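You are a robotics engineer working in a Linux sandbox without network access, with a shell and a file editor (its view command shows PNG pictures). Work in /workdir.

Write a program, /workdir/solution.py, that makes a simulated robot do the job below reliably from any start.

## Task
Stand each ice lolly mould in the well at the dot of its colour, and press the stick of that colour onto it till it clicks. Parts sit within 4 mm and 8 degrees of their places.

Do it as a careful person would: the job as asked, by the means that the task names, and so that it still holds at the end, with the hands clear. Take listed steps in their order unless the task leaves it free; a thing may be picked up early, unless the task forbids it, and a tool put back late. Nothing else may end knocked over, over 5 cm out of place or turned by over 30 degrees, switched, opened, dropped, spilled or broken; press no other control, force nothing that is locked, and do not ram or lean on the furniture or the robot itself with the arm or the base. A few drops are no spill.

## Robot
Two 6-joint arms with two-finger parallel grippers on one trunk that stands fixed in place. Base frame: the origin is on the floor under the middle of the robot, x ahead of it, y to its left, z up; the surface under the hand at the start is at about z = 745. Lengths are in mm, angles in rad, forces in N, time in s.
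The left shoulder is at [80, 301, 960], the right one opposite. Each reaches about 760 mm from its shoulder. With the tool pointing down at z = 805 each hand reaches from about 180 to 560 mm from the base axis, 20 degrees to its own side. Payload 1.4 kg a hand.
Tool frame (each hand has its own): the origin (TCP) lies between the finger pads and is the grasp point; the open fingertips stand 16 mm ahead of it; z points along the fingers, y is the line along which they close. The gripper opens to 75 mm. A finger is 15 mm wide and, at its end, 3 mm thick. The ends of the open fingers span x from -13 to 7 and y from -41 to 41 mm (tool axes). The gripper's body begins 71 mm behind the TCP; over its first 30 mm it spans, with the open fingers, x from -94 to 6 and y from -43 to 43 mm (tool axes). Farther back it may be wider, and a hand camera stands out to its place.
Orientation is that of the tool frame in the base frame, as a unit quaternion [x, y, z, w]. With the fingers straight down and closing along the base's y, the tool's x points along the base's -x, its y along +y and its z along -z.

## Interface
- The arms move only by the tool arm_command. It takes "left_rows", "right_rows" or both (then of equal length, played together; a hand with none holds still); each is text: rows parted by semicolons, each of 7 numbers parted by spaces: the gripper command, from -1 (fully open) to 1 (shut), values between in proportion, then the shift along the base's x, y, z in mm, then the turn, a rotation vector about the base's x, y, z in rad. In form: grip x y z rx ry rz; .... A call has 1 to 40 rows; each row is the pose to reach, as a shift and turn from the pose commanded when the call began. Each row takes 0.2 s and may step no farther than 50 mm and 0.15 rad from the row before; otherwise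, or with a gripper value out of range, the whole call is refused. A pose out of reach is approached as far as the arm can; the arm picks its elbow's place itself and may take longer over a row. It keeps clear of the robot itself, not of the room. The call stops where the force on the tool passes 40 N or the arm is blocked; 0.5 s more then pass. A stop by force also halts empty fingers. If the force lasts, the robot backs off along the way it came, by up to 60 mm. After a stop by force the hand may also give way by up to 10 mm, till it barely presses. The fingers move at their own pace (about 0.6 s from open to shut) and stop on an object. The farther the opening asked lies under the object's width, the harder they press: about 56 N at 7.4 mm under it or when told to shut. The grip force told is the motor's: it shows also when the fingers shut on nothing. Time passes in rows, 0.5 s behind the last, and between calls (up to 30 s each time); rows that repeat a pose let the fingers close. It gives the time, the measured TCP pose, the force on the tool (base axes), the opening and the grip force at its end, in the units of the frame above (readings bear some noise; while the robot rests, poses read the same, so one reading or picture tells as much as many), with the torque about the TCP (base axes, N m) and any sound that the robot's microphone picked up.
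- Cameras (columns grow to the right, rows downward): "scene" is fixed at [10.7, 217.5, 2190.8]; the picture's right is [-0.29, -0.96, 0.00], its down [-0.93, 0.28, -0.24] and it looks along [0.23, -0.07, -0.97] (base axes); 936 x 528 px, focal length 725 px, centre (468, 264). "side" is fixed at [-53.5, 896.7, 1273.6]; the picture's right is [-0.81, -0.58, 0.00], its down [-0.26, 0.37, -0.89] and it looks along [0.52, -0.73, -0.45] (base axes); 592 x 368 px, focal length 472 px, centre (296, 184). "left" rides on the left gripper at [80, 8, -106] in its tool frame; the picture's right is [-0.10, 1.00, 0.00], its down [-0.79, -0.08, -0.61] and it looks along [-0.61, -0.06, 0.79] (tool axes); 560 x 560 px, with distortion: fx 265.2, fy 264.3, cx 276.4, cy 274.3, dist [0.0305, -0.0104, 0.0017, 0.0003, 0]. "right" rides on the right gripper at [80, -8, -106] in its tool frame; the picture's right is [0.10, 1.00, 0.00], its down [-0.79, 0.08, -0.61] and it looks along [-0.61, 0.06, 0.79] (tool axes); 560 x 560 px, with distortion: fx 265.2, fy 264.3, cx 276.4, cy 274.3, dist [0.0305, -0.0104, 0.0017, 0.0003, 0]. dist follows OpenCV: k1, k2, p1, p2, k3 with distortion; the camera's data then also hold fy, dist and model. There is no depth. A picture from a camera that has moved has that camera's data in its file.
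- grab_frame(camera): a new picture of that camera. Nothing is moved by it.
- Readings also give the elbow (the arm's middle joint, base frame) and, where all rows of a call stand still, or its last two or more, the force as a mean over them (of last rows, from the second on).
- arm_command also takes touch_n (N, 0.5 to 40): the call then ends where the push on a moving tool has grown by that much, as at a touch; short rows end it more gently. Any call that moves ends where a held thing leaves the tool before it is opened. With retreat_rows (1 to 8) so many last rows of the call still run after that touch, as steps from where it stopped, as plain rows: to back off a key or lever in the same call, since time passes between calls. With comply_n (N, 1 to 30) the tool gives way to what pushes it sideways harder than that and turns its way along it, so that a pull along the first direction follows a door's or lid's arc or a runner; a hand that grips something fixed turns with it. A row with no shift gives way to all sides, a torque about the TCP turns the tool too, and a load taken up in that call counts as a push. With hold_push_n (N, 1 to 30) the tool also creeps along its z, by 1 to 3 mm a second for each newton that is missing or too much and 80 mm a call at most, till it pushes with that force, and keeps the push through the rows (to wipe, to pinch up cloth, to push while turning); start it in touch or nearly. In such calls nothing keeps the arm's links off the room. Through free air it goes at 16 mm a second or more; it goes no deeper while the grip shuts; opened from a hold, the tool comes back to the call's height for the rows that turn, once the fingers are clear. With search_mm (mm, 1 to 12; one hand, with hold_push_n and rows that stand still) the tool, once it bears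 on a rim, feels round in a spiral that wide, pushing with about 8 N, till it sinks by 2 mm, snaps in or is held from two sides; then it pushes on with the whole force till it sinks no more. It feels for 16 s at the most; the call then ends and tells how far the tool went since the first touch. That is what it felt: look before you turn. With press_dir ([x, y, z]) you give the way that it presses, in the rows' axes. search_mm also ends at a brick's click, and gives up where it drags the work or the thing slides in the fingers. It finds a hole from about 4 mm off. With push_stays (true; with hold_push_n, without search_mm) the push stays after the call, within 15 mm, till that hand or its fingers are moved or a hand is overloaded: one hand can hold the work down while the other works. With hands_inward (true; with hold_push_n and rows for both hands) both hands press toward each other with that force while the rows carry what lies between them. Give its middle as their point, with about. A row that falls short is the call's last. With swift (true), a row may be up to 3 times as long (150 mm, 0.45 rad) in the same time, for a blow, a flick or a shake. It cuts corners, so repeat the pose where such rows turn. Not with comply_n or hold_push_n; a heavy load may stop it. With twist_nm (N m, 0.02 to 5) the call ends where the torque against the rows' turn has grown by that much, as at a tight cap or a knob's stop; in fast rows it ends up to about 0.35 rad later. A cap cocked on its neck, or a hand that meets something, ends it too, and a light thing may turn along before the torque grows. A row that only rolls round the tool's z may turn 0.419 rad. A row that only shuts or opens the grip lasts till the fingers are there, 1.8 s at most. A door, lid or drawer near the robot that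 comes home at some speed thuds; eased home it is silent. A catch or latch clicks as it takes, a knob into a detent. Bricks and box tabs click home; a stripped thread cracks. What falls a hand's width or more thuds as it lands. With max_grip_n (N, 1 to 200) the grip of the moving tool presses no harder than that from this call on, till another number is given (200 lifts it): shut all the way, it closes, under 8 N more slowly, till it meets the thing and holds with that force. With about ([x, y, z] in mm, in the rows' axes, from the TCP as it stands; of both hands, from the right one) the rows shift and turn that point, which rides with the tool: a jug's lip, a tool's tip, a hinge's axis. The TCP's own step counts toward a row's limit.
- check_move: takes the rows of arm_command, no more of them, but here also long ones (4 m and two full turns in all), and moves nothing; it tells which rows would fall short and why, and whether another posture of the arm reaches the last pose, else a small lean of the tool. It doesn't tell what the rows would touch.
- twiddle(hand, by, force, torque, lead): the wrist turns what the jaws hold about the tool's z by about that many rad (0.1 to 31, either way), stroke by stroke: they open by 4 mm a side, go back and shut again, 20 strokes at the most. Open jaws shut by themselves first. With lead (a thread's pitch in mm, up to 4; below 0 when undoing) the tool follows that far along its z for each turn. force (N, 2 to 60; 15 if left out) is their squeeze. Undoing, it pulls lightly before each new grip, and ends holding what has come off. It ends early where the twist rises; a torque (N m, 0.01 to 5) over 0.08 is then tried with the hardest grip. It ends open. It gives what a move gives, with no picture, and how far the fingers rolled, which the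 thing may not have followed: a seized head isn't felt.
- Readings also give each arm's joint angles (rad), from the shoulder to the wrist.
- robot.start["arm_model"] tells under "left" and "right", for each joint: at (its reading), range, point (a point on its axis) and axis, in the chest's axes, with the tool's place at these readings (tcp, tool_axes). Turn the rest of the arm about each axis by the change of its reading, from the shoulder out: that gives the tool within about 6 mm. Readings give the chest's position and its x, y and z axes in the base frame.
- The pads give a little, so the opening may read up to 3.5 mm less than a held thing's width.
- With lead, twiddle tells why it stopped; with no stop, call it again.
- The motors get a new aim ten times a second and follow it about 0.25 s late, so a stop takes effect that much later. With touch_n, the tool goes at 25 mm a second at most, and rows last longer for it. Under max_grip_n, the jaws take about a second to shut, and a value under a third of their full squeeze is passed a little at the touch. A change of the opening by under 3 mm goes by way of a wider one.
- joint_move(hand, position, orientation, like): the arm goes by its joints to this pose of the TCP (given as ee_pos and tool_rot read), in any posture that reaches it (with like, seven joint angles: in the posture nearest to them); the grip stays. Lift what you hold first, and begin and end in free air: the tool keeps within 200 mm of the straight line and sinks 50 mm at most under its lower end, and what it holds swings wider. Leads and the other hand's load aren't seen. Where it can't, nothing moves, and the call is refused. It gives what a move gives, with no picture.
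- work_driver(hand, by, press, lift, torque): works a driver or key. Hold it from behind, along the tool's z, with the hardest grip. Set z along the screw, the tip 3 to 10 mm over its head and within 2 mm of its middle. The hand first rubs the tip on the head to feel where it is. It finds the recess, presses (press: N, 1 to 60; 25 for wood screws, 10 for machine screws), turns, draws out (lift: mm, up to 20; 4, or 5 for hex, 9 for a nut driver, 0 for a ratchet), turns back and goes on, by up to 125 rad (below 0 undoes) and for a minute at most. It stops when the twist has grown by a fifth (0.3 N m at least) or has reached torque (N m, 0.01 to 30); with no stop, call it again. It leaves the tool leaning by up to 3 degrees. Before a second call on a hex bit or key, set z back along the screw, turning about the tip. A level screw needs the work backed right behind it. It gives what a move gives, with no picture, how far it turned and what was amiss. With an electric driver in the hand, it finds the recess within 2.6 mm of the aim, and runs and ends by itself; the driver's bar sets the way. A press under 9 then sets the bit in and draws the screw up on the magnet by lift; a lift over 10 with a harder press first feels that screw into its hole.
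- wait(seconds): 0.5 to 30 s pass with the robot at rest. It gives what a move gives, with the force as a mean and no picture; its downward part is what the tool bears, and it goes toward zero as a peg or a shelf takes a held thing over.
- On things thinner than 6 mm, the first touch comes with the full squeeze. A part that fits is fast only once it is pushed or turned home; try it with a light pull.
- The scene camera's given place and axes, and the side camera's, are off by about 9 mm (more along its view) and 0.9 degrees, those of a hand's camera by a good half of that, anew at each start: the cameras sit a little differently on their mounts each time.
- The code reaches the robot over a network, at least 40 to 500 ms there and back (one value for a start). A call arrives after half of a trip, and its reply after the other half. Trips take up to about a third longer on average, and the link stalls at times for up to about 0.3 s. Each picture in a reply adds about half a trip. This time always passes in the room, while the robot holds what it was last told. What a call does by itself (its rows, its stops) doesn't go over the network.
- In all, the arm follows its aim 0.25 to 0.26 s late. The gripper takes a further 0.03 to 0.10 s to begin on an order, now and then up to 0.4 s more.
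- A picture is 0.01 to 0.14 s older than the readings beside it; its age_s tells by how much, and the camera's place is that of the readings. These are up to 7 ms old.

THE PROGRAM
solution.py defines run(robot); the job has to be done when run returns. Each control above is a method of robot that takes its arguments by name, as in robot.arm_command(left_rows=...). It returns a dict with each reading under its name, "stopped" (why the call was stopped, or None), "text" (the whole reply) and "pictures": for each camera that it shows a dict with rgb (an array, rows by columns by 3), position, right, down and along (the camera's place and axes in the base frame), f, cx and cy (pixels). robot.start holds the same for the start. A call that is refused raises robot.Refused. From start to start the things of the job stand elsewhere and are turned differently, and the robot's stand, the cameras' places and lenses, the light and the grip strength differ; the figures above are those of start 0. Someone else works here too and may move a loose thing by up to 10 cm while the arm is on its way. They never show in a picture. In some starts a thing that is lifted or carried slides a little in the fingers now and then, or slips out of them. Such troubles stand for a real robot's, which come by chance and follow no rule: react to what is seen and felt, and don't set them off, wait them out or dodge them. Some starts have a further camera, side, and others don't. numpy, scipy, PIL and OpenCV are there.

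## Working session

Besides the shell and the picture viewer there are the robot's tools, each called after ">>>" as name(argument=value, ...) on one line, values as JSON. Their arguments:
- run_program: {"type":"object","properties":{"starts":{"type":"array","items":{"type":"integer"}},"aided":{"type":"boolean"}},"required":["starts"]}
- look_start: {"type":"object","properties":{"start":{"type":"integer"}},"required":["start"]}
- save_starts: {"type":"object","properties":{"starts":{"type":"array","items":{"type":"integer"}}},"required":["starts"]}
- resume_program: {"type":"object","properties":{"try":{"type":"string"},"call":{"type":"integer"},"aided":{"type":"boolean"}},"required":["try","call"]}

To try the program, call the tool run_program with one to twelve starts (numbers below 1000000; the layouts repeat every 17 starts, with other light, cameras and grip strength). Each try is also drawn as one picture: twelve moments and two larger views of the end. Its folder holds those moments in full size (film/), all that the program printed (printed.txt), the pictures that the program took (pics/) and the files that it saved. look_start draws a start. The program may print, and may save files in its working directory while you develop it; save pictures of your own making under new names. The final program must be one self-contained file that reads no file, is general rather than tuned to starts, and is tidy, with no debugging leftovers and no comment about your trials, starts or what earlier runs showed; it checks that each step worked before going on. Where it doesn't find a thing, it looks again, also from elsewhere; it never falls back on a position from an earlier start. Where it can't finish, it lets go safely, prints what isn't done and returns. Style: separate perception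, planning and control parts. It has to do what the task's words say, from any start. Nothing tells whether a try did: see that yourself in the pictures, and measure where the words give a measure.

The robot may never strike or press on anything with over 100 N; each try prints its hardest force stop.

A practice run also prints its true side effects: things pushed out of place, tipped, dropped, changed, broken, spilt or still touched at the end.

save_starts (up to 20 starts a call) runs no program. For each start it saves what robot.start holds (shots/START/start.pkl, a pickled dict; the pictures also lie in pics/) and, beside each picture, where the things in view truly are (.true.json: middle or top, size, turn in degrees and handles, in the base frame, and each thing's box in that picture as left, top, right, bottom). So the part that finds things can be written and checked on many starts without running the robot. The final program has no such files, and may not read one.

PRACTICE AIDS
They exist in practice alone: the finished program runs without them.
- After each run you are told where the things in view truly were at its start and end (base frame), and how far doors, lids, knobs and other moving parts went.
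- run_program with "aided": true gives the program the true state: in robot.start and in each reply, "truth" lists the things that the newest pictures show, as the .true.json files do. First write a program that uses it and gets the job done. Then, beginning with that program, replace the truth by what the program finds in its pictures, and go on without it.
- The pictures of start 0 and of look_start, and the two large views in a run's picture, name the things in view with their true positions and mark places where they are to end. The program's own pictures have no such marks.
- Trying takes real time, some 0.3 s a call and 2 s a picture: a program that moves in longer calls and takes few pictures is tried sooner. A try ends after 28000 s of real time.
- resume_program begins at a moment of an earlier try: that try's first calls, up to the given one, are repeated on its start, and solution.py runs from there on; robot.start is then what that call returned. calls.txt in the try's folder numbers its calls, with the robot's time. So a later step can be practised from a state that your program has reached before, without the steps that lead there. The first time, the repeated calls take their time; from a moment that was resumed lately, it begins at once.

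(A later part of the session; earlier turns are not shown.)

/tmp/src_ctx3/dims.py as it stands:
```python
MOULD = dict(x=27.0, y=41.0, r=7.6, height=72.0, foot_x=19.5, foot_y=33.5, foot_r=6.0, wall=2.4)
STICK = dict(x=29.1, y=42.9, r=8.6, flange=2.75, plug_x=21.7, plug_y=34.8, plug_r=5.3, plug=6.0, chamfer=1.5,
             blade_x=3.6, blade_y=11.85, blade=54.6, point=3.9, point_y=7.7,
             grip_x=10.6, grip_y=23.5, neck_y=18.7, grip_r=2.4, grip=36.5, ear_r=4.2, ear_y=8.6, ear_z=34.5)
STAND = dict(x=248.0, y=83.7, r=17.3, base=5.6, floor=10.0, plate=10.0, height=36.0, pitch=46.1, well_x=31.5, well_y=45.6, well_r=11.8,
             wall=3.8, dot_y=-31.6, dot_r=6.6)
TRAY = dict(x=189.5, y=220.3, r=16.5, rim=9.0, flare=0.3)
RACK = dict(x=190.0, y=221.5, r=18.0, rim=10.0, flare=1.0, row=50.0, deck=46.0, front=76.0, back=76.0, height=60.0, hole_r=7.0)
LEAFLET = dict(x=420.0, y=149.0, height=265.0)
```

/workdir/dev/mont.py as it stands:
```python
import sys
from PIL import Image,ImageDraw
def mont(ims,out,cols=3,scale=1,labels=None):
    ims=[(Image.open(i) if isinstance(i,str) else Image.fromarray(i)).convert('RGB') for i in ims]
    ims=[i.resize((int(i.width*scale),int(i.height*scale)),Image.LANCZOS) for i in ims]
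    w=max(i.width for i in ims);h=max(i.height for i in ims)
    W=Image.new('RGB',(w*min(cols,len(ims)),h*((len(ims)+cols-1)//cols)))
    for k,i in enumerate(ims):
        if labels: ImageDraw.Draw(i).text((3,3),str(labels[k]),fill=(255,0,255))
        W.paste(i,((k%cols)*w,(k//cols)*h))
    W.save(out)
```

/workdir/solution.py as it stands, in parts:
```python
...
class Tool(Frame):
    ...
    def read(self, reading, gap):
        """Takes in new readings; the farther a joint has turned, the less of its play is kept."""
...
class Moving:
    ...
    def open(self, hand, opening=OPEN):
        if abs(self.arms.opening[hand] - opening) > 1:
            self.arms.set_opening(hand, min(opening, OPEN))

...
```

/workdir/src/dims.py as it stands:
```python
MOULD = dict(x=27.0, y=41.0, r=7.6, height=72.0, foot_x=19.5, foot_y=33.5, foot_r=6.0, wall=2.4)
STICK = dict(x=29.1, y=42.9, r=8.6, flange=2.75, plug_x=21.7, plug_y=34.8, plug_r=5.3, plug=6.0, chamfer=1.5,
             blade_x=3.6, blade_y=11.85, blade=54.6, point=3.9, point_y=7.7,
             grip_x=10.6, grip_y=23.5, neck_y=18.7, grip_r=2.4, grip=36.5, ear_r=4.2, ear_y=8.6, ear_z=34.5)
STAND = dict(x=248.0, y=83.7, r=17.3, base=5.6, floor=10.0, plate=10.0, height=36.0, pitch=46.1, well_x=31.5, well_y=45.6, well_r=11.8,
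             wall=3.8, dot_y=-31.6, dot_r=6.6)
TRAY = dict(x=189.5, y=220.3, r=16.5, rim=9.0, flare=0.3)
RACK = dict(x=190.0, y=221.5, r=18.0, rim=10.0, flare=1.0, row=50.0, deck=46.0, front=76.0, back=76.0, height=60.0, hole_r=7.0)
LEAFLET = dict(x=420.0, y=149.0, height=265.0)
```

```bash
cd /workdir; cat src/g_planner.py
```

```text
# ======================================================================================
# Planning: routes, picks, hand-overs and places
# ======================================================================================

PARKED = {h: inverse(h, tool_pose((185, 540 * s, 1010), rad(62 * s), rad(12)))[0] for h, s in SIDE.items()}
EASY_JOINTS = np.array([0.0, 0.2, 0.1, -0.9, 0.0, 0.0])
JOINT_LEVERS = np.array([450, 450, 350, 220, 180, 110])
ENTRY_HEIGHT = {"mould": 88.0, "stick": 98.0}
MOST_LEAN = {"mould": 1.3, "stick": 0.8}
SPARE = 10.0
LEAST_GAPS = (1.5, 0.5, -1.5)
HANDOVER_COST, ASIDE_COST = 4.0, 8.0
LIFT_STEP = np.array([8, 8, 5, 0.14, 0.14, 0.2] * 2 + [14])

Pick = namedtuple("Pick", "hand grasp cost least")
Seating = namedtuple("Seating", "way cost")
Handover = namedtuple("Handover", "grasp meeting cost")
Laying = namedtuple("Laying", "place cost")


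class Planner:
    """Chooses poses and paths from what the world model holds; it moves nothing."""

    def __init__(self, world):
        self.world = world
        self.random, self.failures = np.random.default_rng(1), []
        self.turns = pose(Rotation.random(1500, random_state=2).as_matrix())

    # ---- what an arm can do

    def reach(self, hand, poses):
        """True joint angles for tool poses, and the room that they and their readings leave."""
        joints, room = inverse(hand, poses)
        return joints, np.minimum(room, joint_room(joints - self.world.tools[hand].offsets))

    def obstacles(self, *without):
        world = self.world
        things = [t for t in world.fixtures + world.parts if t.found and t not in without and t.parent not in without]
        return [(t.shape, t.pose, 0 if t.sure else 6) for t in things] + [(SHELF_SHAPE, np.eye(4), 4)] + [(UNSEEN_SHAPE, np.eye(4), 0)] * (not world.surveyed)

    def gaps(self, bodies, obstacles, enough=12.0):
        return np.minimum(clearance(bodies, obstacles, enough), table_clearance(bodies))

    def arm_gaps(self, hand, joints, opening, obstacles, enough=12.0):
        bodies = gripper_bodies(hand, forward(hand, joints), opening) + link_bodies(hand, joints)[1:]
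        return self.gaps(bodies, obstacles, enough)

    def rate_stations(self, hand, stations, obstacles, least):
        """The cost of going through some stations (tool poses, opening), for each of an array of options."""
        solved = [self.reach(hand, poses) for poses, _ in stations]
        room = np.min([r for _, r in solved], 0)
        gap = np.min([table_clearance(gripper_bodies(hand, poses, opening)) for poses, opening in stations], 0)
        for (joints, _), (_, opening) in zip(solved, stations):
            alive = (gap > least - 3) & (room > 0)
            if alive.any():
                gap[alive] = np.minimum(gap[alive], self.arm_gaps(hand, joints[alive], np.broadcast_to(opening, gap.shape)[alive], obstacles, 8.0))
        awkward = (((solved[0][0] - EASY_JOINTS) / (9, 2, 3, 1.5, 1.3, 3)) ** 2).sum(-1)
        return (barrier(room, 0.03, 100) + shortfall(np.maximum(room, 0), 0.25, 1.5) + awkward
                + barrier(np.where(room > 0, gap, np.minimum(gap, -4)), least) + shortfall(np.maximum(gap, least), 8, 4))

    # ---- routes through free air

    def route(self, hand, goal, opening, high):
        """Joint angles that lead from the present ones to the goal, clear of everything; or None.

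        A high route also keeps over the height of the loose things, which may have been moved.
        """
        world, tool = self.world, self.world.tools[hand]
        obstacles = self.obstacles(*world.held(hand)) + world.arm_bodies(OTHER[hand])
        load = [(p.shape, inv(tool.pose) @ p.pose) for part in world.held(hand) for p in (part, *world.riders(part))]

        def gaps(joints):
            gap = self.arm_gaps(hand, joints, opening, obstacles, 22.0)
            for shape, local in load:
                gap = np.minimum(gap, self.gaps([(shape, forward(hand, joints) @ local, 0)], obstacles, 22.0))
            return gap

        def length(a, b):
            return np.linalg.norm((a - b) * JOINT_LEVERS, axis=-1)

        def heights(joints):
            T = forward(hand, joints)
            return table_clearance(gripper_bodies(hand, T, opening) + [(shape, T @ local, 0) for shape, local in load])

        ends = np.array([tool.joints, goal])
        end_gaps, end_heights = gaps(ends), heights(ends)

        def passable(joints):
            away = length(joints[:, None], ends)
            clear = gaps(joints) >= np.minimum(20, (end_gaps - 1.5 + 0.2 * away).min(1))
            return clear & (heights(joints) >= high * np.minimum(88, (end_heights - 4 + 0.25 * away).min(1)))

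        nodes = [ends]
        for T in forward(hand, ends):
            inward = unit(np.array([60, 300 * SIDE[hand], 0]) - T[:3, 3] * (1, 1, 0))
            moves = [up * UP + back * inward for up in (0, 45, 100, 170) for back in (0, 60, 140)][1:] + [-b * T[:3, 2] for b in (40, 90)]
            nodes.append(inverse(hand, pose(p=moves) @ T)[0])
        mixed = np.linspace(*ends, 40) + self.random.normal(size=(40, 6)) * (0.3, 0.3, 0.3, 0.3, 0.2, 0.2) + (0, -0.35, 0.1, 0, 0, 0)
        nodes = np.vstack(nodes + [mixed, PARKED[hand]])
        nodes[2:] = np.clip(nodes[2:], JOINT_LOW + 0.1, JOINT_HIGH - 0.1)
        nodes = np.vstack([ends, nodes[2:][passable(nodes[2:])]])
        lengths, checked = length(nodes[:, None], nodes) + 25, set()
        for _ in range(150):
            previous = shortest_path(lengths, indices=1, return_predecessors=True)[1]
            if previous[0] < 0:
                return None
            way = [0]
            while way[-1] != 1:
                way.append(previous[way[-1]])
            for i, j in zip(way, way[1:]):
                if (i, j) not in checked and not passable(np.linspace(nodes[i], nodes[j], int(lengths[i, j] / 14) + 2)).all():
                    lengths[i, j] = lengths[j, i] = 0
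                    break
                checked.add((i, j))
            else:
                return nodes[way[1:]]
        return None

    def vantage(self, thing, eyes, goal=None):
        """An empty hand and its joint angles for a near, clear look at a thing, square to the looks from some eyes; or None.

        A held thing is looked at where it will be once its tool has got to the goal.
        """
        world, best = self.world, (np.inf, None)
        points = carry(thing.pose if goal is None else goal @ thing.local, thing.shape.cloud[::len(thing.shape.cloud) // 50])
        centre = (points.min(0) + points.max(0)) / 2
        yaw, tilt, roll, distance = (self.random.uniform(a, b, 4000) for a, b in ((-2.4, 2.4), (0, 1.4), (-1.6, 1.6), (190, 430)))
        sights = tool_pose((0, 0, 0), yaw, tilt) @ turn(2, roll)
        tools = pose(p=centre - (distance + thing.shape.radius - 50)[:, None] * sights[:, :3, 2]) @ sights @ turn(1, 0.27) @ shift(-80, 0, 106)
        alike = sum((sights[:, :3, 2] @ unit(centre - eye)) ** 2 for eye in eyes)
        for hand in (h for h in HANDS if not world.held(h)):
            other = world.tools[OTHER[hand]]
            stations = [other.pose] if goal is None else [other.pose, goal @ shift(z=-STANDOFF), shift(z=-40) @ goal, goal]
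            arms = [gripper_bodies(other.hand, T, other.gap, 10) + link_bodies(other.hand, inverse(other.hand, T)[0], 10) for T in stations]
            joints, room = self.reach(hand, tools)
            travel = np.linalg.norm((joints - world.tools[hand].joints) * JOINT_LEVERS, axis=1)
            costs = np.where(room > 0.1, distance / 100 + 3 * alike + travel / 1200, np.inf)
            costs[table_clearance(gripper_bodies(hand, tools, OPEN)) < 30] = np.inf
            order, clear = np.argsort(costs)[:np.isfinite(costs).sum()], []
            while len(order) and len(clear) < 30:
                some, order = order[:100], order[100:]
                bodies = gripper_bodies(hand, tools[some], OPEN) + link_bodies(hand, joints[some])[1:]
                clear += list(some[clearance(bodies, self.obstacles() + sum(arms, []), 23.0, 22.0) > 22])
            screens = world.bodies(thing) + [(shape, T, 2) for shape, T, _ in arms[-1]]
            for k in clear[:50]:
                cost = costs[k] + 4 * blocked((tools[k] @ MOUNTS[hand])[:3, 3], points, screens).mean()
                best = min(best, (cost, (hand, joints[k])), key=lambda option: option[0])
        return best[1]

    # ---- picking up

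    def rate_picks(self, part, hand, grasps, least):
        """The cost of reaching a part with each of the grasps; what failed before is shunned."""
        tools, obstacles = part.pose @ grasps["pose"], self.obstacles(part) + [(p.shape, p.pose, 0) for p in self.world.riders(part)]
        costs = self.rate_stations(hand, [(tools @ shift(z=-back), grasps["opening"]) for back in (0, 14, 32, STANDOFF)], obstacles, least)
        costs += shortfall(np.clip(self.reach(hand, shift(z=60) @ tools)[1], -0.1, 1), 0.1, 1.0)
        for failed in self.failures:
            mm, angle = apart(failed, tools)
            costs += 4 * np.exp(-(mm / 20) ** 2 - (angle / 0.5) ** 2)
        return costs

    def refine(self, part, hand, grasps, least, rounds, extra=lambda grasps: 0, step=GENE_STEP):
        """The grasps, each changed a little to make its pick cheaper."""
        def cost_of(genes):
            tried = make_grasps(part.kind, genes)
            costs = tried["cost"] + self.rate_picks(part, hand, tried, least)
            near = costs < 1.06 * IMPOSSIBLE
            costs[~near] += 3 * IMPOSSIBLE
            if near.any():
                costs[near] += own_cost(part.kind, tried[near]) + extra(tried[near])
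            return costs

        genes, costs = climb(self.random, grasps["genes"], cost_of, step, rounds)
        grasps = make_grasps(part.kind, genes)
        grasps["cost"] = costs
        return grasps

    def picks(self, part, hand, askew, least):
        """The grasps that a hand can take or nearly take on a part where it lies, with their costs."""
        grasps = grasps_of(part.kind, askew)
        tools = part.pose @ grasps["pose"]
        grasps = grasps[(self.reach(hand, tools)[1] > -0.15) & (table_clearance(gripper_bodies(hand, tools, grasps["opening"])) > -9)]
        if len(grasps):
            grasps["cost"] += self.rate_picks(part, hand, grasps, least)
        return grasps

    def lift(self, part, hand, T, local, width, slack=0.0, thorough=False):
        """Tool poses from T on that draw a held part out from where it lies, and their cost; or None.

        The genes are two shifts and turns about the TCP, and how far the way up then leans back toward the arm.
        The farther the part has come, the more room it wants. A part that is plugged into something goes straight out.
        """
        place, obstacles = T @ local, self.obstacles(part)
        axis = carry(place, np.outer(np.linspace(part.shape.low[2] + 8, part.shape.centre[2], 30), UP))
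        around = [(shape, U, margin) for shape, U, margin in obstacles if place[2, 2] < 0.9 or shape.distance(carry(inv(U), axis)).min() > 0.5]
        plugged = len(around) < len(obstacles)
        way = 74 * (place[:3, 2] if plugged else UP)
        first_gap = min(2.0, self.gaps([(part.shape, place[None], 0)], around)[0])

        def legs(genes, counts):
            found = [np.broadcast_to(T, (len(genes), 1, 4, 4))]
            rise = np.c_[way - np.outer(np.abs(genes[:, 12]), unit(T[:3, 2] * (1, 1, 0))), np.zeros((len(genes), 3))]
            for move, count in zip((genes[:, :6], genes[:, 6:12], rise), counts):
                v, start = move[:, None] * np.linspace(0, 1, count + 1)[1:, None], found[-1][:, -1:]
                turned = Rotation.from_rotvec(v[..., 3:].reshape(-1, 3)).as_matrix().reshape(-1, count, 3, 3)
                found.append(pose(turned @ start[..., :3, :3], start[..., :3, 3] + v[..., :3]))
            return np.concatenate(found[1:], 1)

        def cost_of(genes):
            tools = legs(genes, (6, 6, 14))
            joints, room = self.reach(hand, tools[:, 1::2])
            part_gaps = self.gaps([(part.shape, tools.reshape(-1, 4, 4) @ local, 0)], around, 7.0).reshape(len(genes), -1)
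            gaps = self.arm_gaps(hand, joints.reshape(-1, 6), width, obstacles, 5.0).reshape(len(genes), -1)
            come = np.linalg.norm(carry(tools @ local - place, part.shape.centre[None])[..., 0, :], axis=-1)
            tight = np.maximum(np.minimum(first_gap + 0.25 * come, 7) - part_gaps, 0) ** 2
            faults = (np.maximum(first_gap - 1 - slack - part_gaps, 0).sum(1) + np.maximum(-slack - gaps, 0).sum(1)
                      + 200 * np.maximum(0.01 - room, 0).sum(1))
            return (barrier(-faults, 0) + 0.1 * tight.max(1) + 0.2 * tight.mean(1) + shortfall(np.maximum(gaps, 0), 5, 3).mean(1)
                    + shortfall(np.maximum(room.min(1), 0), 0.12, 1) + np.linalg.norm(genes / LIFT_STEP, axis=1) / 10)

        genes = np.outer((0,) if plugged else (0, 20, 45), np.eye(13)[12])
        costs = cost_of(genes)
        for count, rounds, enough in ((3, 5, 0.8), (6, 14, 1.6 if thorough else IMPOSSIBLE)):
            if costs.min() > enough and not plugged:
                tried = 2 * LIFT_STEP * self.random.normal(size=(30 * count, 13)) * (self.random.random((30 * count, 13)) < 0.5)
                genes = np.vstack([genes, tried + 9 * np.eye(13)[2]])
                genes, costs = climb(self.random, genes[np.argsort(cost_of(genes))[:count]], cost_of, LIFT_STEP, rounds, 10)
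        return (legs(genes[[costs.argmin()]], (1, 1, 1))[0], costs.min()) if costs.min() < IMPOSSIBLE else None

    def options(self, part, hand, effort, finals):
        """Good grasps for a hand on a part, each with what it is likely to cost to get the part onto its seat."""
        least = LEAST_GAPS[effort]
        picks = np.concatenate([self.picks(part, hand, askew, least) for askew in (False, True)])
        if not len(picks):
            return picks
        seeds = varied(picks, 10)
        if effort:
            seeds = varied(self.refine(part, hand, varied(picks, 70, 0.3), least, 10, step=1.6 * GENE_STEP), 16, 0.2)
        if not finals:
            return self.refine(part, hand, seeds, least, 8)
        best = {h: grasps["cost"].min() if len(grasps) else IMPOSSIBLE for h, grasps in finals.items()}

        def onward(grasps):
            passed = np.where(np.isin(grasps["hold"], PASSING_HOLDS[part.kind]), HANDOVER_COST + best[OTHER[hand]], IMPOSSIBLE)
            return np.minimum(self.seatings(part, hand, grasps)[0], np.minimum(passed, ASIDE_COST + min(best.values())))

        picks = picks[picks["cost"] < 1.03 * IMPOSSIBLE]
        if len(picks):
            picks["cost"] += onward(picks)
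        return self.refine(part, hand, np.concatenate([seeds, varied(picks, 6)]), least, 8, onward)

    def fetch(self, part, effort=0, aside=False):
        """The best pick of a part that leads on to its seat, or only out of the way; or None."""
        finals = None if aside else {h: self.finals(part, h)[:0 if self.world.plugged_in(part) else None] for h in HANDS}
        options = [(h, grasp) for h in HANDS if not self.world.held(h) for grasp in varied(self.options(part, h, effort, finals), 6, 0.3)]
        best = None
        for hand, grasp in sorted(options, key=lambda option: option[1]["cost"])[:8]:
            if grasp["cost"] + 0.5 > (best.cost if best else IMPOSSIBLE):
                break
            lift = self.lift(part, hand, part.pose @ grasp["pose"], inv(grasp["pose"]), grasp["width"], 0.5 - LEAST_GAPS[effort])
            if lift and (best is None or grasp["cost"] + lift[1] < best.cost):
                best = Pick(hand, grasp, grasp["cost"] + lift[1], LEAST_GAPS[effort])
        return best

    def adjust(self, part, pick):
        """A pick's grasp, fitted to what a near look has shown; or None."""
        genes = pick.grasp["genes"]
        grasp = self.refine(part, pick.hand, pick.grasp[None], pick.least - 0.5, 6,
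                            lambda grasps: 0.15 * (((grasps["genes"] - genes) / (GENE_STEP + 1e-9)) ** 2).sum(1), 0.5 * GENE_STEP)[0]
        return grasp if grasp["cost"] < IMPOSSIBLE else None

    # ---- putting down

    def seatings(self, part, hand, grasps, least=1.5):
        """For each grasp, the cost of setting the part on its seat and which way round it then goes."""
        frame, local = self.world.seat(part)
        costs = np.full((2, len(grasps)), 2 * IMPOSSIBLE)
        fit = (grasps["hold"] < SEATING_HOLDS) & (grasps["held"][:, 2, 2] < -0.2)
        for k, way in enumerate(WAYS_ROUND if fit.any() else ()):
            tools, width = frame.pose @ local @ way @ grasps["held"][fit], grasps["width"][fit]
            stations = [(tools, width + SPARE)] + [(shift(z=h) @ tools, width) for h in (35, ENTRY_HEIGHT[part.kind])]
            stations += [(tools @ shift(z=-back), width + SPARE) for back in (15, 40)]
            lean = np.arccos(np.clip(-tools[:, 2, 2], -1, 1))
            end_on = ramp(unit(tools[:, :3, :3] @ MOUNTS[hand][:3, 3])[:, 2], 0.88, 1)
            costs[k, fit] = (self.rate_stations(hand, stations, self.obstacles(part), least) + 1.5 * grasps["hold"][fit] + end_on
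                             + 3 * (lean / MOST_LEAN[part.kind]) ** 2 + barrier(MOST_LEAN[part.kind] + 0.1 * (1.5 - least) - lean, 0))
        return costs.min(0), costs.argmin(0)

    def finals(self, part, hand):
        """The grasps with which a hand can set a part on its seat, with their costs."""
        grasps = grasps_of(part.kind)
        grasps = varied(grasps[grasps["hold"] < SEATING_HOLDS], 150, 0.12)
        grasps["cost"] += self.seatings(part, hand, grasps)[0]
        return grasps[grasps["cost"] < IMPOSSIBLE]

    def in_the_way(self, part):
        """The loose parts that lie where a part has to go."""
        frame, local = self.world.seat(part)
        path = [(part.shape, np.array([frame.pose @ local @ shift(z=z) for z in (0, 35, 70)]), 0)]
        return [other for other in self.world.parts if other.found and other is not part and other.parent is None
                and clearance(path, [(other.shape, other.pose, 0)]).min() < 14]

    def free_place(self, part, hand, grasp):
        """A resting pose for a held part on a free spot of the table that both hands reach; or None."""
        rests = RESTS[part.kind]
        if part.kind == "stick":
            rests = rests[np.abs(rests[:, 2, 2]) < 0.5]
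        rests = np.concatenate([rests, HALF_TURN @ rests, rests @ HALF_TURN])
        spots = np.array(list(itertools.product(range(250, 460, 40), range(-360, 480, 40), [0])), float)
        for shape, T, _ in self.world.bodies(part):
            spots = spots[shape.distance(carry(inv(T), spots + (TABLE_Z + 15) * UP)) > 68]
        poses = (pose(p=spots)[:, None] @ rests).reshape(-1, 4, 4)
        poses[:, 2, 3] += TABLE_Z + 1 - carry(poses, part.shape.corners[::2])[..., 2].min(1)
        centres = carry(poses, part.shape.centre[None])[:, 0]
        poses[:, :2, 3] += poses[:, :2, 3] - centres[:, :2]
        costs = np.linalg.norm(centres[:, :2] - (350, 0.5 * self.world.stand.pose[1, 3]), axis=1) / 90
        costs += (centres[:, 2] - TABLE_Z) / 4 if part.kind == "stick" else 8 * (poses[:, 2, 2] < 0.9)
        costs += barrier(self.reach(hand, poses @ grasp["held"])[1], 0.1)
        order = np.argsort(costs)[:min(6000, (costs < IMPOSSIBLE).sum())]
        order = order[table_clearance(gripper_bodies(hand, poses[order] @ grasp["held"], grasp["width"] + 16)) > 0][:300]
        if not len(order):
            return None
        tools = poses[order] @ grasp["held"]
        stations = [(T, grasp["width"] + 16) for T in (tools, shift(z=50) @ tools, tools @ shift(z=-40))]
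        costs = costs[order] + self.rate_stations(hand, stations, self.obstacles(part), 0)
        return poses[order[costs.argmin()]] if costs.min() < IMPOSSIBLE else None

    def way_down(self, part, hand):
        """The tool pose straight under the present one at which a held part or the gripper comes to rest on something."""
        tool = self.world.tools[hand]
        poses = pose(p=np.outer(np.arange(0, 400, 2), -UP)) @ tool.pose
        gaps = self.gaps(gripper_bodies(hand, poses, tool.gap) + [(part.shape, poses @ part.local, 0)], self.obstacles(part))
        return poses[np.argmax((gaps < 1) | (self.reach(hand, poses)[1] < 0.02))]

    # ---- from one hand to the other

    def takers(self, hand, grasp, options):
        """Those options for the other hand that keep clear of a hand's grasp, coming and going."""
        options = options[options["held"][:, :3, 2] @ grasp["held"][:3, 2] < 0.4]
        options["opening"] = np.minimum(options["width"] + 20, OPEN)
        gap = np.full(len(options), 12.0)
        for back, away in ((0, 0), (20, 0), (STANDOFF, 0), (0, 20), (0, 45)):
            alive = gap > 3
            if alive.any():
                giving = gripper_bodies(hand, grasp["held"] @ shift(z=-away), grasp["width"] + (0 if back else 14))
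                taking = gripper_bodies(OTHER[hand], options["held"][alive] @ shift(z=-back), options["width" if away else "opening"][alive])
                gap[alive] = np.minimum(gap[alive], clearance(taking, giving, 12.0, 3))
        options["cost"] += shortfall(gap, 11, 5)
        return options[gap > 3]

    def meeting(self, part, hand, grasp, taken):
        """A pose of the part in the air where both hands can hold it, and its cost; or None."""
        places = np.array(list(itertools.product((320, 390), (-90, 0, 90), (880, 940))), float)
        poses = (pose(p=places)[:, None] @ self.turns).reshape(-1, 4, 4)
        costs = (poses[:, 2, 3] - 880) / 200
        holds = ((hand, grasp["held"]), (OTHER[hand], taken["held"]))
        for (h, G), back in itertools.product(holds, (0, STANDOFF)):
            joints, room = self.reach(h, poses @ G @ shift(z=-back))
            costs = costs + 0.3 * (((joints - EASY_JOINTS) / (3, 2, 2, 1.5, 1.3, 2.2)) ** 2).sum(1)
            poses, costs = poses[room > 0.15], costs[room > 0.15]
        order = np.argsort(costs)[:80]
        if not len(order):
            return None
        poses, costs, obstacles, arms = poses[order], costs[order], self.obstacles(part), {}
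        for h, G in holds:
            joints = inverse(h, poses @ G)[0]
            arms[h] = (gripper_bodies(h, poses @ G, 40.0), link_bodies(h, joints))
            for back in (0, STANDOFF):
                costs += barrier(self.arm_gaps(h, inverse(h, poses @ G @ shift(z=-back))[0], 50.0, obstacles, 25.0), 20)
        for h in HANDS:
            costs += barrier(clearance(arms[h][1], arms[OTHER[h]][0] + arms[OTHER[h]][1]), 15)
        return (poses[costs.argmin()], costs.min()) if costs.min() < IMPOSSIBLE else None

    def handover(self, part, hand, grasp, count, finals):
        """The first of so many hand-overs that end in a grasp fit for the seat; or None."""
        options = finals[OTHER[hand]]
        if count > 1:
            spare = grasps_of(part.kind)
            options = varied(spare[np.isin(spare["hold"], PASSING_HOLDS[part.kind])], 120, 0.4)
        best = None
        for taken in varied(self.takers(hand, grasp, options), 4, 0.5):
            if best and taken["cost"] + HANDOVER_COST > best.cost:
                break
            rest = self.handover(part, OTHER[hand], taken, count - 1, finals) if count > 1 else Handover(None, None, 0)
            meeting = rest and self.meeting(part, hand, grasp, taken)
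            if meeting:
                found = Handover(taken, meeting[0], HANDOVER_COST - 1 + taken["cost"] + 0.5 * meeting[1] + rest.cost)
                best = found if best is None or found.cost < best.cost else best
        return best

    def onward(self, part, hand, aside=False):
        """What to do next with a held part: a Seating, a Handover or a Laying; or None."""
        grasp, moves = grasp_as_held(part, self.world.tools[hand].gap + 1), []
        if not aside:
            costs, ways = self.seatings(part, hand, grasp[None], 0.0)
            if costs[0] < IMPOSSIBLE:
                return Seating(WAYS_ROUND[ways[0]], costs[0])
        if self.world.entered(part):
            return None
        if not aside:
            finals = {h: self.finals(part, h) for h in HANDS}
            for count in (1, 2) if part.kind == "stick" or part.pose[2, 2] < 0.9 else ():
                move = None if moves else self.handover(part, hand, grasp, count, finals)
                moves += [move] * bool(move)
        if not moves:
            place = self.free_place(part, hand, grasp)
            moves += [Laying(place, ASIDE_COST)] * (place is not None)
        return moves[0] if moves else None
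```

```bash
cd /workdir; cat src/i_skills.py
```

```text
# ======================================================================================
# Control: skills, each of which checks by sight and touch that it worked
# ======================================================================================

# Tool poses from which a hand's camera looks over the table: place, then yaw, tilt and roll in degrees.
SURVEY = {"left": (((400, 480, 950), 20, 10, 20), ((450, 330, 930), -20, 20, 10), ((380, 180, 940), 0, 15, -35), ((420, 40, 940), -35, 25, -15)),
          "right": (((400, -350, 950), 10, 10, 0), ((470, -200, 930), 40, 25, -10), ((350, -80, 940), 0, 20, 20), ((400, 50, 950), 35, 25, 0))}
# Steps of pressing a stick: height over its seat, and force.
PRESSING = ((20, 0), (14, 2), (8, 5), (0, 6), (0, 8), (0, 11), (0, 14), (0, 18), (0, 23), (0, 29))
FAST, SLOW, CREEP = 170.0, 50.0, 30.0


class Trouble(Exception):
    """A step did not go as planned."""


class Moving:
    """Moves of the arms."""

    def __init__(self, robot):
        self.world = World()
        self.planner = Planner(self.world)
        self.arms = Arms(robot, self.world)

    def moved(self, hand, completed):
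        """Checks a move: a held part has to be in the fingers still, and nothing may have stopped the arm."""
        for part in self.world.held(hand):
            if self.world.tools[hand].gap < part.width - 3.2:
                part.attach(None)
                part.found = part.sure = False
                raise Trouble(f"the {part} slipped out of the fingers")
            self.world.let_slide(part, 0.5, 0.8)
        if not completed:
            raise Trouble(f"the {hand} arm was stopped: {self.arms.reply['stopped'] or 'out of reach'}")

    def travel(self, hand, goal):
        """Goes through free air to some joint angles; the other arm makes way if need be."""
        tool = self.world.tools[hand]
        if np.abs(tool.joints - goal).max() < 0.03:
            return
        for attempt in range(4):
            way = self.planner.route(hand, goal, max(tool.gap, self.arms.opening[hand]), high=attempt < 2)
            if way is not None:
                self.moved(hand, self.arms.follow(hand, way, FAST))
                return self.arms.anchor(hand)
            if attempt == 0 and goal is not PARKED[hand]:
                self.park(OTHER[hand])
        raise Trouble(f"the {hand} arm has no free way")

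    def go(self, hand, T, alone=True):
        """Goes to a tool pose; to work there alone, the other arm is parked first."""
        if alone:
            self.park(OTHER[hand])
        self.travel(hand, inverse(hand, T)[0])

    def park(self, hand):
        self.travel(hand, PARKED[hand])

    def glide(self, hand, *poses, speed=SLOW):
        self.moved(hand, self.arms.glide(hand, poses, speed))

    def open(self, hand, opening=OPEN):
        if abs(self.arms.opening[hand] - opening) > 1:
            self.arms.set_opening(hand, min(opening, OPEN))

    def withdraw(self, hand, opening, distance=STANDOFF):
        """Opens the fingers that far and draws them straight back."""
        if np.linalg.norm(self.arms.force(hand)) > 4:
            self.arms.relax(hand)
        self.open(hand, opening)
        self.arms.glide(hand, [self.world.tools[hand].pose @ shift(z=-distance)], SLOW)


class Looking(Moving):
    """Taking pictures, and going where they show what is needed."""

    def __init__(self, robot):
        super().__init__(robot)
        self.fixed_cameras = [camera for camera in ("scene", "side") if camera in robot.start["pictures"]]
        for hand in HANDS:
            self.world.fit_fingers(self.world.view(hand, robot.start["pictures"][hand]))

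    def look(self, camera, *focus):
        """Takes a picture and measures what it shows; gives the view and what was seen of each thing."""
        view = self.arms.look(camera)
        if camera in HANDS and self.world.tools[camera].gap > OPEN - 1.5:
            self.world.fit_fingers(view)
        return view, self.world.observe(view, focus)

    def sight(self, cameras, *things, needed=True):
        """Measures things with some cameras. None may be gone; if it is needed, one of the cameras has to show each."""
        results = [self.look(camera, *things)[1] for camera in cameras]
        for thing in things:
            if needed and not any(seen.get(thing) for seen in results):
                thing.sure = False
        for thing in things:
            if not thing.sure:
                raise Trouble(f"the {thing} isn't seen where it was expected")

    def overview(self):
        """Looks from above with both arms out of the way, and finds the fixtures that aren't where they were."""
        world = self.world
        for hand in HANDS:
            self.park(hand)
        view, seen = self.look("scene") if world.stand.found else (self.arms.look("scene"), {})
        for fixture in world.fixtures:
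            fixture.sure = bool(seen.get(fixture))
        world.find_fixtures(view)
        views = [view] + [self.look(camera)[0] for camera in self.fixed_cameras[1:]]
        for fixture in world.fixtures:
            fixture.sure = fixture.found
        return views

    def sweep(self):
        """Looks over the whole table with the cameras of the free hands."""
        views = []
        for hand in (h for h in HANDS if not self.world.held(h)):
            self.open(hand)
            for place, *angles in SURVEY[hand]:
                yaw, tilt, roll = rad(angles)
                self.go(hand, tool_pose(place, yaw, tilt) @ turn(2, roll))
                views.append(self.look(hand)[0])
                self.world.find_fixtures(views[-1], only_unknown=True)
            self.park(hand)
        return views

    def survey(self):
        world = self.world
        views = self.overview() + self.sweep()
        if not world.stand.found:
            raise Trouble("the stand isn't found")
        for colour in COLOURS:
            world.find_parts([world.aim(view) for view in views], [world.moulds[colour], world.sticks[colour]])
        world.surveyed = True

    def near_look(self, thing, views):
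        """Takes a picture of a thing from near by and from another side than the given views."""
        vantage = self.planner.vantage(thing, [view.pose[:3, 3] for view in views if view.camera in HANDS][-2:])
        if vantage is None:
            raise Trouble(f"there is no near look at the {thing}")
        self.travel(*vantage)
        self.open(vantage[0])
        return self.look(vantage[0], thing)

    def confirm(self, thing):
        """Looks from near by, from one side after the other: True if a thing is there, False if it is gone, None if unclear."""
        views, result = [], None
        while result is None and len(views) < 3:
            view, seen = self.near_look(thing, views)
            views, result = views + [view], seen[thing]
        return result

    def recheck(self, mould):
        """Looks again at a mould that was home, and at the stand, which may have been moved with it."""
        for part in (mould, *self.world.riders(mould)):
            part.sure = True
        if self.confirm(mould) is False:
            self.overview()
            mould.sure = self.confirm(mould) is not False
            self.world.review(mould)
        for stick in self.world.riders(mould):
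            stick.sure = True

    def search(self, part):
        """Finds a part anew: from above, then from near by, and all over the table if need be."""
        world, swept = self.world, False
        parts = [p for p in (part, world.twin(part)) if p is part or not (p.sure or p.home or world.in_hand(p))]
        views = self.overview()
        for count in range(5):
            world.find_parts([world.aim(view) for view in views], parts)
            if part.sure and count > 1 or swept and not part.found:
                break
            if part.found:
                views.append(self.near_look(part, views)[0])
            else:
                views, swept = views + self.sweep(), True
        part.sure = part.found
        if not part.found:
            raise Trouble(f"the {part} isn't found")

    def examine(self, part, hand):
        """Finds anew how a held part sits in the fingers, with the other hand's camera too if need be."""
        world = self.world
        holds = holds_at(part, world.tools[hand].gap)
        views = [self.arms.look(hand)]
        if not world.find_held(views, part, holds):
            self.go(hand, tool_pose((370, 40 * SIDE[hand], 900), -0.9 * SIDE[hand], 0.7))
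            views = [self.look(hand)[0]]
            for _ in range(2):
                views.append(self.near_look(part, views)[0])
                if world.find_held([world.aim(view) for view in views], part, holds):
                    break
        part.sure = True


class Skills(Looking):
    """Handling the parts."""

    def close_in(self, part, hand, grasp, careful):
        """From the standoff, brings the fingers round a part under the eye of their camera."""
        tool = self.world.tools[hand]
        self.open(hand, grasp["opening"])
        self.glide(hand, part.pose @ grasp["pose"] @ shift(z=-26))
        self.sight([hand], part, needed=False)
        if careful:
            self.arms.settle(hand, part.pose @ grasp["pose"] @ shift(z=-22), 1.5, tries=3)
        self.glide(hand, part.pose @ grasp["pose"] @ shift(z=-14), part.pose @ grasp["pose"], speed=CREEP)
        if careful:
            self.sight([hand], part, needed=False)
        if apart(tool.pose, part.pose @ grasp["pose"])[0] > 7 or self.arms.settle(hand, part.pose @ grasp["pose"], 1.8, tries=4) > 5:
            raise Trouble(f"the fingers don't get round the {part}")

    def take(self, part, hand, grasp):
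        """Shuts the fingers, which draw the part to their middle and turn it square to them."""
        tool = self.world.tools[hand]
        self.arms.set_opening(hand, 0)
        if not 0.8 < tool.gap < grasp["opening"] - 4:
            raise Trouble(f"the fingers have missed the {part}")
        local = inv(grasp["held"] @ from_vector(to_vector(inv(part.pose @ grasp["pose"]) @ tool.pose) * (1, 0, 1, 0, 1, 0)))
        askew = to_vector(grasp["held"] @ inv(grasp["pose"]))
        part.reset(local, sliding(local, 2, 4, 0.4) + 0.6 * np.outer(askew, askew), tool)
        part.width, part.home, part.sure = tool.gap + 1.5, False, abs(tool.gap + 1 - grasp["width"]) < 3.5

    def let_go(self, part, hand, parent=None, spare=SPARE):
        part.attach(parent)
        part.loosen(spread(1.5, 3))
        self.withdraw(hand, self.world.tools[hand].gap + 1.5 + spare)

    def set_down(self, part, hand):
        """Lets a part go right where it is, as low as it gets."""
        try:
            if not self.world.entered(part):
                self.glide(hand, self.planner.way_down(part, hand))
        finally:
            self.let_go(part, hand)
            part.sure = False

    def draw_out(self, part, hand, slack):
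        """Lifts a part that was just taken; if a fixture has come up with it, it goes back down."""
        world, tool = self.world, self.world.tools[hand]
        start, lift = tool.pose, self.planner.lift(part, hand, tool.pose, part.local, tool.gap, slack, True)
        if lift is None:
            raise Trouble(f"the {part} can't be drawn out")
        self.glide(hand, *lift[0], speed=CREEP if lift[1] > 0.3 else SLOW)
        seen = self.look(hand, part)[1]
        part.sure = bool(seen[part])
        for fixture in world.fixtures:
            if seen.get(fixture) is False and fixture.shape.distance(carry(inv(fixture.pose) @ start @ part.local, part.shape.corners)).min() < 15:
                self.glide(hand, *lift[0][-2::-1], start, speed=CREEP)
                raise Trouble(f"the {part} has caught on the {fixture}")

    def pick(self, part, plan):
        """Takes a part and lifts it, unless it already stands in its seat."""
        world, hand, tool = self.world, plan.hand, self.world.tools[plan.hand]
        standoff = part.pose @ plan.grasp["pose"] @ shift(z=-STANDOFF)
        self.arms.opening[hand] = plan.grasp["opening"]
        self.go(hand, standoff)
        known = [thing for thing in world.fixtures + world.parts if thing.sure]
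        self.sight([hand], part)
        if not all(thing.sure for thing in known):
            raise Trouble("something has been moved")
        grasp = self.planner.adjust(part, plan)
        if grasp is None:
            raise Trouble(f"the {part} lies otherwise than planned for")
        stays, careful = world.plugged_in(part), plan.cost > 2.5
        self.planner.failures.append(part.pose @ grasp["pose"])
        try:
            self.close_in(part, hand, grasp, careful)
            self.take(part, hand, grasp)
            if not part.sure or careful and not self.look(hand, part)[1][part]:
                world.find_held([self.arms.look(hand)], part, holds_at(part, tool.gap, 0.5 + 1.6 * (not part.sure)))
            if stays:
                part.sure = True
            else:
                self.draw_out(part, hand, 2.5 - plan.least)
        except Trouble:
            part.attach(None)
            part.sure = False
            self.withdraw(hand, grasp["opening"])
            raise
        self.planner.failures.pop()

    def hand_over(self, part, hand, move):
        taker, giver = OTHER[hand], self.world.tools[hand]
        self.go(hand, move.meeting @ inv(part.local))
        self.arms.opening[taker] = move.grasp["opening"]
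        self.go(taker, part.pose @ move.grasp["pose"] @ shift(z=-STANDOFF), alone=False)
        try:
            self.sight([taker], part)
            self.close_in(part, taker, move.grasp, False)
            self.take(part, taker, move.grasp)
        except Trouble:
            self.withdraw(taker, move.grasp["opening"])
            raise
        self.withdraw(hand, giver.gap + 15)
        self.park(hand)
        self.moved(taker, True)
        part.sure = bool(self.look(taker, part)[1][part])

    def lay(self, part, hand, move):
        """Puts a held part down on a free spot."""
        self.go(hand, shift(z=50) @ move.place @ inv(part.local))
        self.sight([hand], part, needed=False)
        self.glide(hand, move.place @ inv(part.local))
        self.let_go(part, hand, spare=16)
        part.sure = bool(self.look(hand, part)[1][part])

    def seat(self, part, hand, way):
        """Carries a part over its seat and sets it there, while the other hand's camera watches from the side."""
        world = self.world
        frame, local = world.seat(part)
        cameras = [hand]

        def over(height):
            return shift(z=height) @ frame.pose @ local @ way @ inv(part.local)

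        def measure():
            world.let_slide(part, 2, 2.5)
            self.sight(cameras, frame, part, needed=False)

        if not world.entered(part):
            self.go(hand, over(ENTRY_HEIGHT[part.kind]))
        vantage = self.planner.vantage(part, carry(over(35), np.array([(300, 0, 0), (0, 0, -300)])), over(35))
        if vantage:
            self.arms.opening[vantage[0]] = OPEN
            self.travel(*vantage)
            cameras.append(vantage[0])
        measure()
        snaps = self.arms.snaps
        try:
            (self.stand_in_well if part.kind == "mould" else self.press_on)(part, hand, over, measure)
        except Trouble:
            if self.arms.snaps == snaps:
                raise
        self.let_go(part, hand, frame)
        part.clicked = part.kind == "stick" and self.arms.snaps > snaps
        self.check(part, cameras)

    def stand_in_well(self, mould, hand, over, measure):
        """Lowers a mould into its well; where its foot lands on the rim, it is raised and aimed anew."""
        for _ in range(6):
            if not self.world.entered(mould):
                self.glide(hand, over(35))
                measure()
                self.arms.settle(hand, over(31), 1.2, mould.local, 0.3, 4)
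                self.glide(hand, over(14), speed=CREEP)
            if self.world.off_seat(mould)[1] < 21:
                self.glide(hand, over(-3), speed=CREEP)
                if self.world.off_seat(mould)[1] < 6:
                    return
                break
        self.glide(hand, over(50))
        raise Trouble(f"the {mould} doesn't go into its well")

    def press_on(self, stick, hand, over, measure):
        """Lowers a stick's blade into its mould, and presses harder step by step till it clicks."""
        world, tool = self.world, self.world.tools[hand]
        if not world.entered(stick):
            self.glide(hand, over(64), over(36))
            measure()
            self.arms.settle(hand, over(31), 1.2, stick.local, 0.3, 3)
        snaps, aim = self.arms.snaps, np.zeros(3)
        for height, force in PRESSING:
            if height < world.off_seat(stick)[1] or force > 4:
                self.moved(hand, self.arms.push(hand, pose(p=aim) @ over(height), -force * UP))
                aim += 0.5 * (over(height) - tool.pose)[:3, 3] * (1, 1, 0)
            if self.arms.snaps > snaps:
                break

    def check(self, part, cameras):
        """Looks whether a part that was let go sits on its seat."""
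        world = self.world
        world.suppose_seated(part)
        if not any([self.look(camera, world.seat(part)[0], part)[1][part] for camera in cameras]):
            part.sure = bool(self.confirm(part))
        if not part.clicked and not world.review(part):
            raise Trouble(f"the {part} doesn't sit right")
```

```bash
cd /workdir; cat build.py; rm -f dev/stop dev/resume; python3 build.py final; wc solution.py; grep -n "dev\b\|import" solution.py | head -20; python3 -c "import ast;ast.parse(open('solution.py').read())"
```

```text
import glob,sys
t='\n\n'.join(open(f).read() for f in sorted(glob.glob('/workdir/src/[a-z]_*.py'))).replace('#DIMS\n',open('/workdir/src/dims.py').read())
open('/workdir/dev/sol.py','w').write(t)
if len(sys.argv)>1:
    if sys.argv[1]!='final': t+='\n\n'+open('/workdir/dev/'+sys.argv[1]+'.py').read()
    open('/workdir/solution.py','w').write(t)
  2519  15305 130119 solution.py
6:import itertools
7:from collections import Counter, namedtuple
8:from functools import cached_property, lru_cache
10:import cv2
11:import numpy as np
12:from scipy.linalg import block_diag
13:from scipy.sparse.csgraph import shortest_path
14:from scipy.spatial import ConvexHull
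15:from scipy.spatial.transform import Rotation
```

>>> run_program(starts=[35,40])

```text
start 35: the program ran to its end; ended at 950 s after 464 calls; force stops 0; side effects: none; picture: runs/023_start35/film.png
truly, at the start (base frame, mm): white lolly stand middle [514.0, 223.0, 763.0], turned -50.0 degrees; red lolly mould middle [537.0, 520.0, 785.0], turned 178.0 degrees; orange lolly mould middle [432.0, 657.0, 781.0], turned 13.0 degrees; yellow lolly mould middle [577.0, 429.0, 785.0], turned 79.0 degrees; green lolly mould middle [435.0, 431.0, 785.0], turned -137.0 degrees; blue lolly mould middle [365.0, 524.0, 781.0], turned -33.0 degrees; red lolly stick middle [420.0, -50.0, 764.0], turned 1.0 degrees; orange lolly stick middle [588.0, -84.0, 766.0], turned -61.0 degrees; yellow lolly stick middle [587.0, -149.0, 762.0], turned 176.0 degrees; green lolly stick middle [420.0, 36.0, 766.0], turned 124.0 degrees; blue lolly stick middle [561.0, 0.0, 802.0], turned -90.0 degrees; teal tray middle [516.0, 468.0, 751.0], turned -90.0 degrees; grey tray middle [511.0, -25.0, 775.0], turned -90.0 degrees
truly, at the end (base frame, mm): white lolly stand middle [514.0, 223.0, 763.0], turned -50.0 degrees; red lolly mould middle [455.0, 293.0, 791.0], turned 132.0 degrees; orange lolly mould middle [485.0, 258.0, 791.0], turned -49.0 degrees; yellow lolly mould middle [514.0, 223.0, 791.0], turned 130.0 degrees; green lolly mould middle [543.0, 188.0, 791.0], turned -49.0 degrees; blue lolly mould middle [574.0, 153.0, 791.0], turned -50.0 degrees; red lolly stick middle [455.0, 294.0, 819.0], turned -48.0 degrees; orange lolly stick middle [485.0, 258.0, 818.0], turned -50.0 degrees; yellow lolly stick middle [514.0, 224.0, 819.0],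 turned -51.0 degrees; green lolly stick middle [543.0, 188.0, 819.0], turned 132.0 degrees; blue lolly stick middle [574.0, 153.0, 818.0], turned -50.0 degrees; teal tray middle [516.0, 468.0, 751.0], turned -90.0 degrees
Trouble: the orange stick isn't seen where it was expected
Trouble: the orange stick isn't seen where it was expected
Trouble: the orange stick isn't seen where it was expected
All five moulds stand in their wells, with their sticks clicked on.

start 40: the program ran to its end; ended at 932 s after 452 calls; force stops 0; side effects: none; picture: runs/023_start40/film.png
truly, at the start (base frame, mm): white lolly stand middle [506.0, 244.0, 763.0], turned -44.0 degrees; red lolly mould middle [553.0, 552.0, 785.0], turned -76.0 degrees; orange lolly mould middle [472.0, 694.0, 781.0], turned -151.0 degrees; yellow lolly mould middle [540.0, 412.0, 785.0], turned 21.0 degrees; green lolly mould middle [441.0, 427.0, 785.0], turned -45.0 degrees; blue lolly mould middle [461.0, 485.0, 785.0], turned -93.0 degrees; red lolly stick middle [423.0, -27.0, 766.0], turned -140.0 degrees; orange lolly stick middle [560.0, -110.0, 802.0], turned 24.0 degrees; yellow lolly stick middle [491.0, -106.0, 770.0], turned -118.0 degrees; green lolly stick middle [427.0, 52.0, 764.0], turned 40.0 degrees; blue lolly stick middle [589.0, 19.0, 766.0], turned 30.0 degrees; teal tray middle [511.0, 485.0, 751.0], turned -90.0 degrees; grey tray middle [511.0, -25.0, 775.0], turned -90.0 degrees
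truly, at the end (base frame, mm): white lolly stand middle [506.0, 244.0, 763.0], turned -44.0 degrees; red lolly mould middle [440.0, 307.0, 791.0], turned -43.0 degrees; orange lolly mould middle [473.0, 276.0, 791.0], turned 136.0 degrees; yellow lolly mould middle [507.0, 244.0, 791.0], turned 137.0 degrees; green lolly mould middle [540.0, 212.0, 791.0], turned -44.0 degrees; blue lolly mould middle [573.0, 181.0, 791.0], turned -43.0 degrees; red lolly stick middle [439.0, 307.0, 818.0], turned 138.0 degrees; orange lolly stick middle [473.0, 276.0, 818.0], turned 138.0 degrees; yellow lolly stick middle [507.0, 244.0, 818.0], turned -43.0 degrees; green lolly stick middle [540.0, 213.0, 818.0], turned 135.0 degrees; blue lolly stick middle [574.0, 181.0, 819.0], turned -44.0 degrees; teal tray middle [511.0, 485.0, 751.0], turned -90.0 degrees
Trouble: the right arm was stopped: out of reach
All five moulds stand in their wells, with their sticks clicked on.
```

```bash
cd /workdir; cp solution.py dev/fallback_023.py; ls runs | tail -4; ls runs/023_start35; cat ov.py ovz.py tr.sh
```

```text
022_start5
022_start8
023_start35
023_start40
calls.txt
film
film.png
pics
printed.txt
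solution.py
import sys,glob
sys.path.insert(0,'/workdir/dev')
from mont import mont
from PIL import Image
import numpy as np
d=glob.glob(f'/workdir/runs/{sys.argv[1]}*')[0];a=sys.argv[2:];crop=True
if a and a[0]=='full': crop=False;a=a[1:]
ims=[]
for n in a:
    im=np.array(Image.open(f'{d}/ov/{int(n):04d}.jpg'))
    if crop and im.shape[0]==840: top=im[:28,:560].copy();im=im[130:690,140:700].copy();im[:28]=top
    ims.append(im)
mont(ims,'/workdir/v/a.png',3 if crop else 2)
"""ovz.py RUN n:thing .. : zoomed raw+overlay around a thing (e.g. 260:gs)"""
import sys
sys.path.insert(0,'/workdir/dev')
import numpy as np,cv2,sol
from replay import look_state
from mont import mont
ims=[]
for a in sys.argv[2:]:
    n,c=a.split(':');w,v,focus=look_state(sys.argv[1],n)
    t=[t for t in w.parts+w.fixtures if (t.colour and t.colour[0]+t.kind[0]==c) or t.kind==c][0]
    info=[]
    ag=w.agrees
    def agrees(view,th,fit,cov):
        r=ag(view,th,fit,cov)
        if th is t:
            m=sol.to_vector(sol.inv(th.pose)@fit.pose);info.append('n%d s%.2f m%.0f f%.2f'%(fit.count,fit.support,m@np.linalg.solve(cov,m),w.overlap(view,th,fit.pose).filled if th.colour else 0))
        return r
    w.agrees=agrees;seen=w.observe(v,focus)
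    px=v.project(sol.carry(t.pose,t.shape.corners))[0];mid=(px.min(0)+px.max(0))/2;half=max(np.ptp(px,axis=0).max()*.7,35);z=210/half
    M=np.array([[z,0,210-z*mid[0]],[0,z,210-z*mid[1]]]);im=cv2.warpAffine((255*(v.rgb/255.)**.8).astype(np.uint8),M,(420,420),flags=cv2.INTER_CUBIC)
    for p in sol.Edges(v,t.shape,t.pose,t.colour,w.bodies(t)).pixels: cv2.circle(im,tuple(((p*z+M[:,2])*8).astype(int)),8,(255,255,255),-1,cv2.LINE_AA,3)
    o=w.overlap(v,t,t.pose) if t.colour else None
    for k,s in enumerate([f'{n} {v.camera} {t} {seen.get(t)} exp%.2f'%w.exposed(v,t)]+info+(['hit%.0f miss%.0f'%(o.hit,o.miss)] if o else [])): cv2.putText(im,s,(3,15+16*k),0,.5,(255,0,255),2)
    ims.append(im)
mont(ims,'/workdir/v/a.png',4)
#!/bin/bash
# tr.sh RUN [from-call] : condensed trace
for d in /workdir/runs/$1*; do echo "== $d"; awk -v n=${2:-0} '{c=substr($1,2)+0; if(c>=n || $1 !~ /^\[/) print}' $d/trace.txt | grep -v -e '-- step' | grep -E "${3:-.}" | sed 's/| lost: \[\]//' | cut -c1-${4:-190}; done
```

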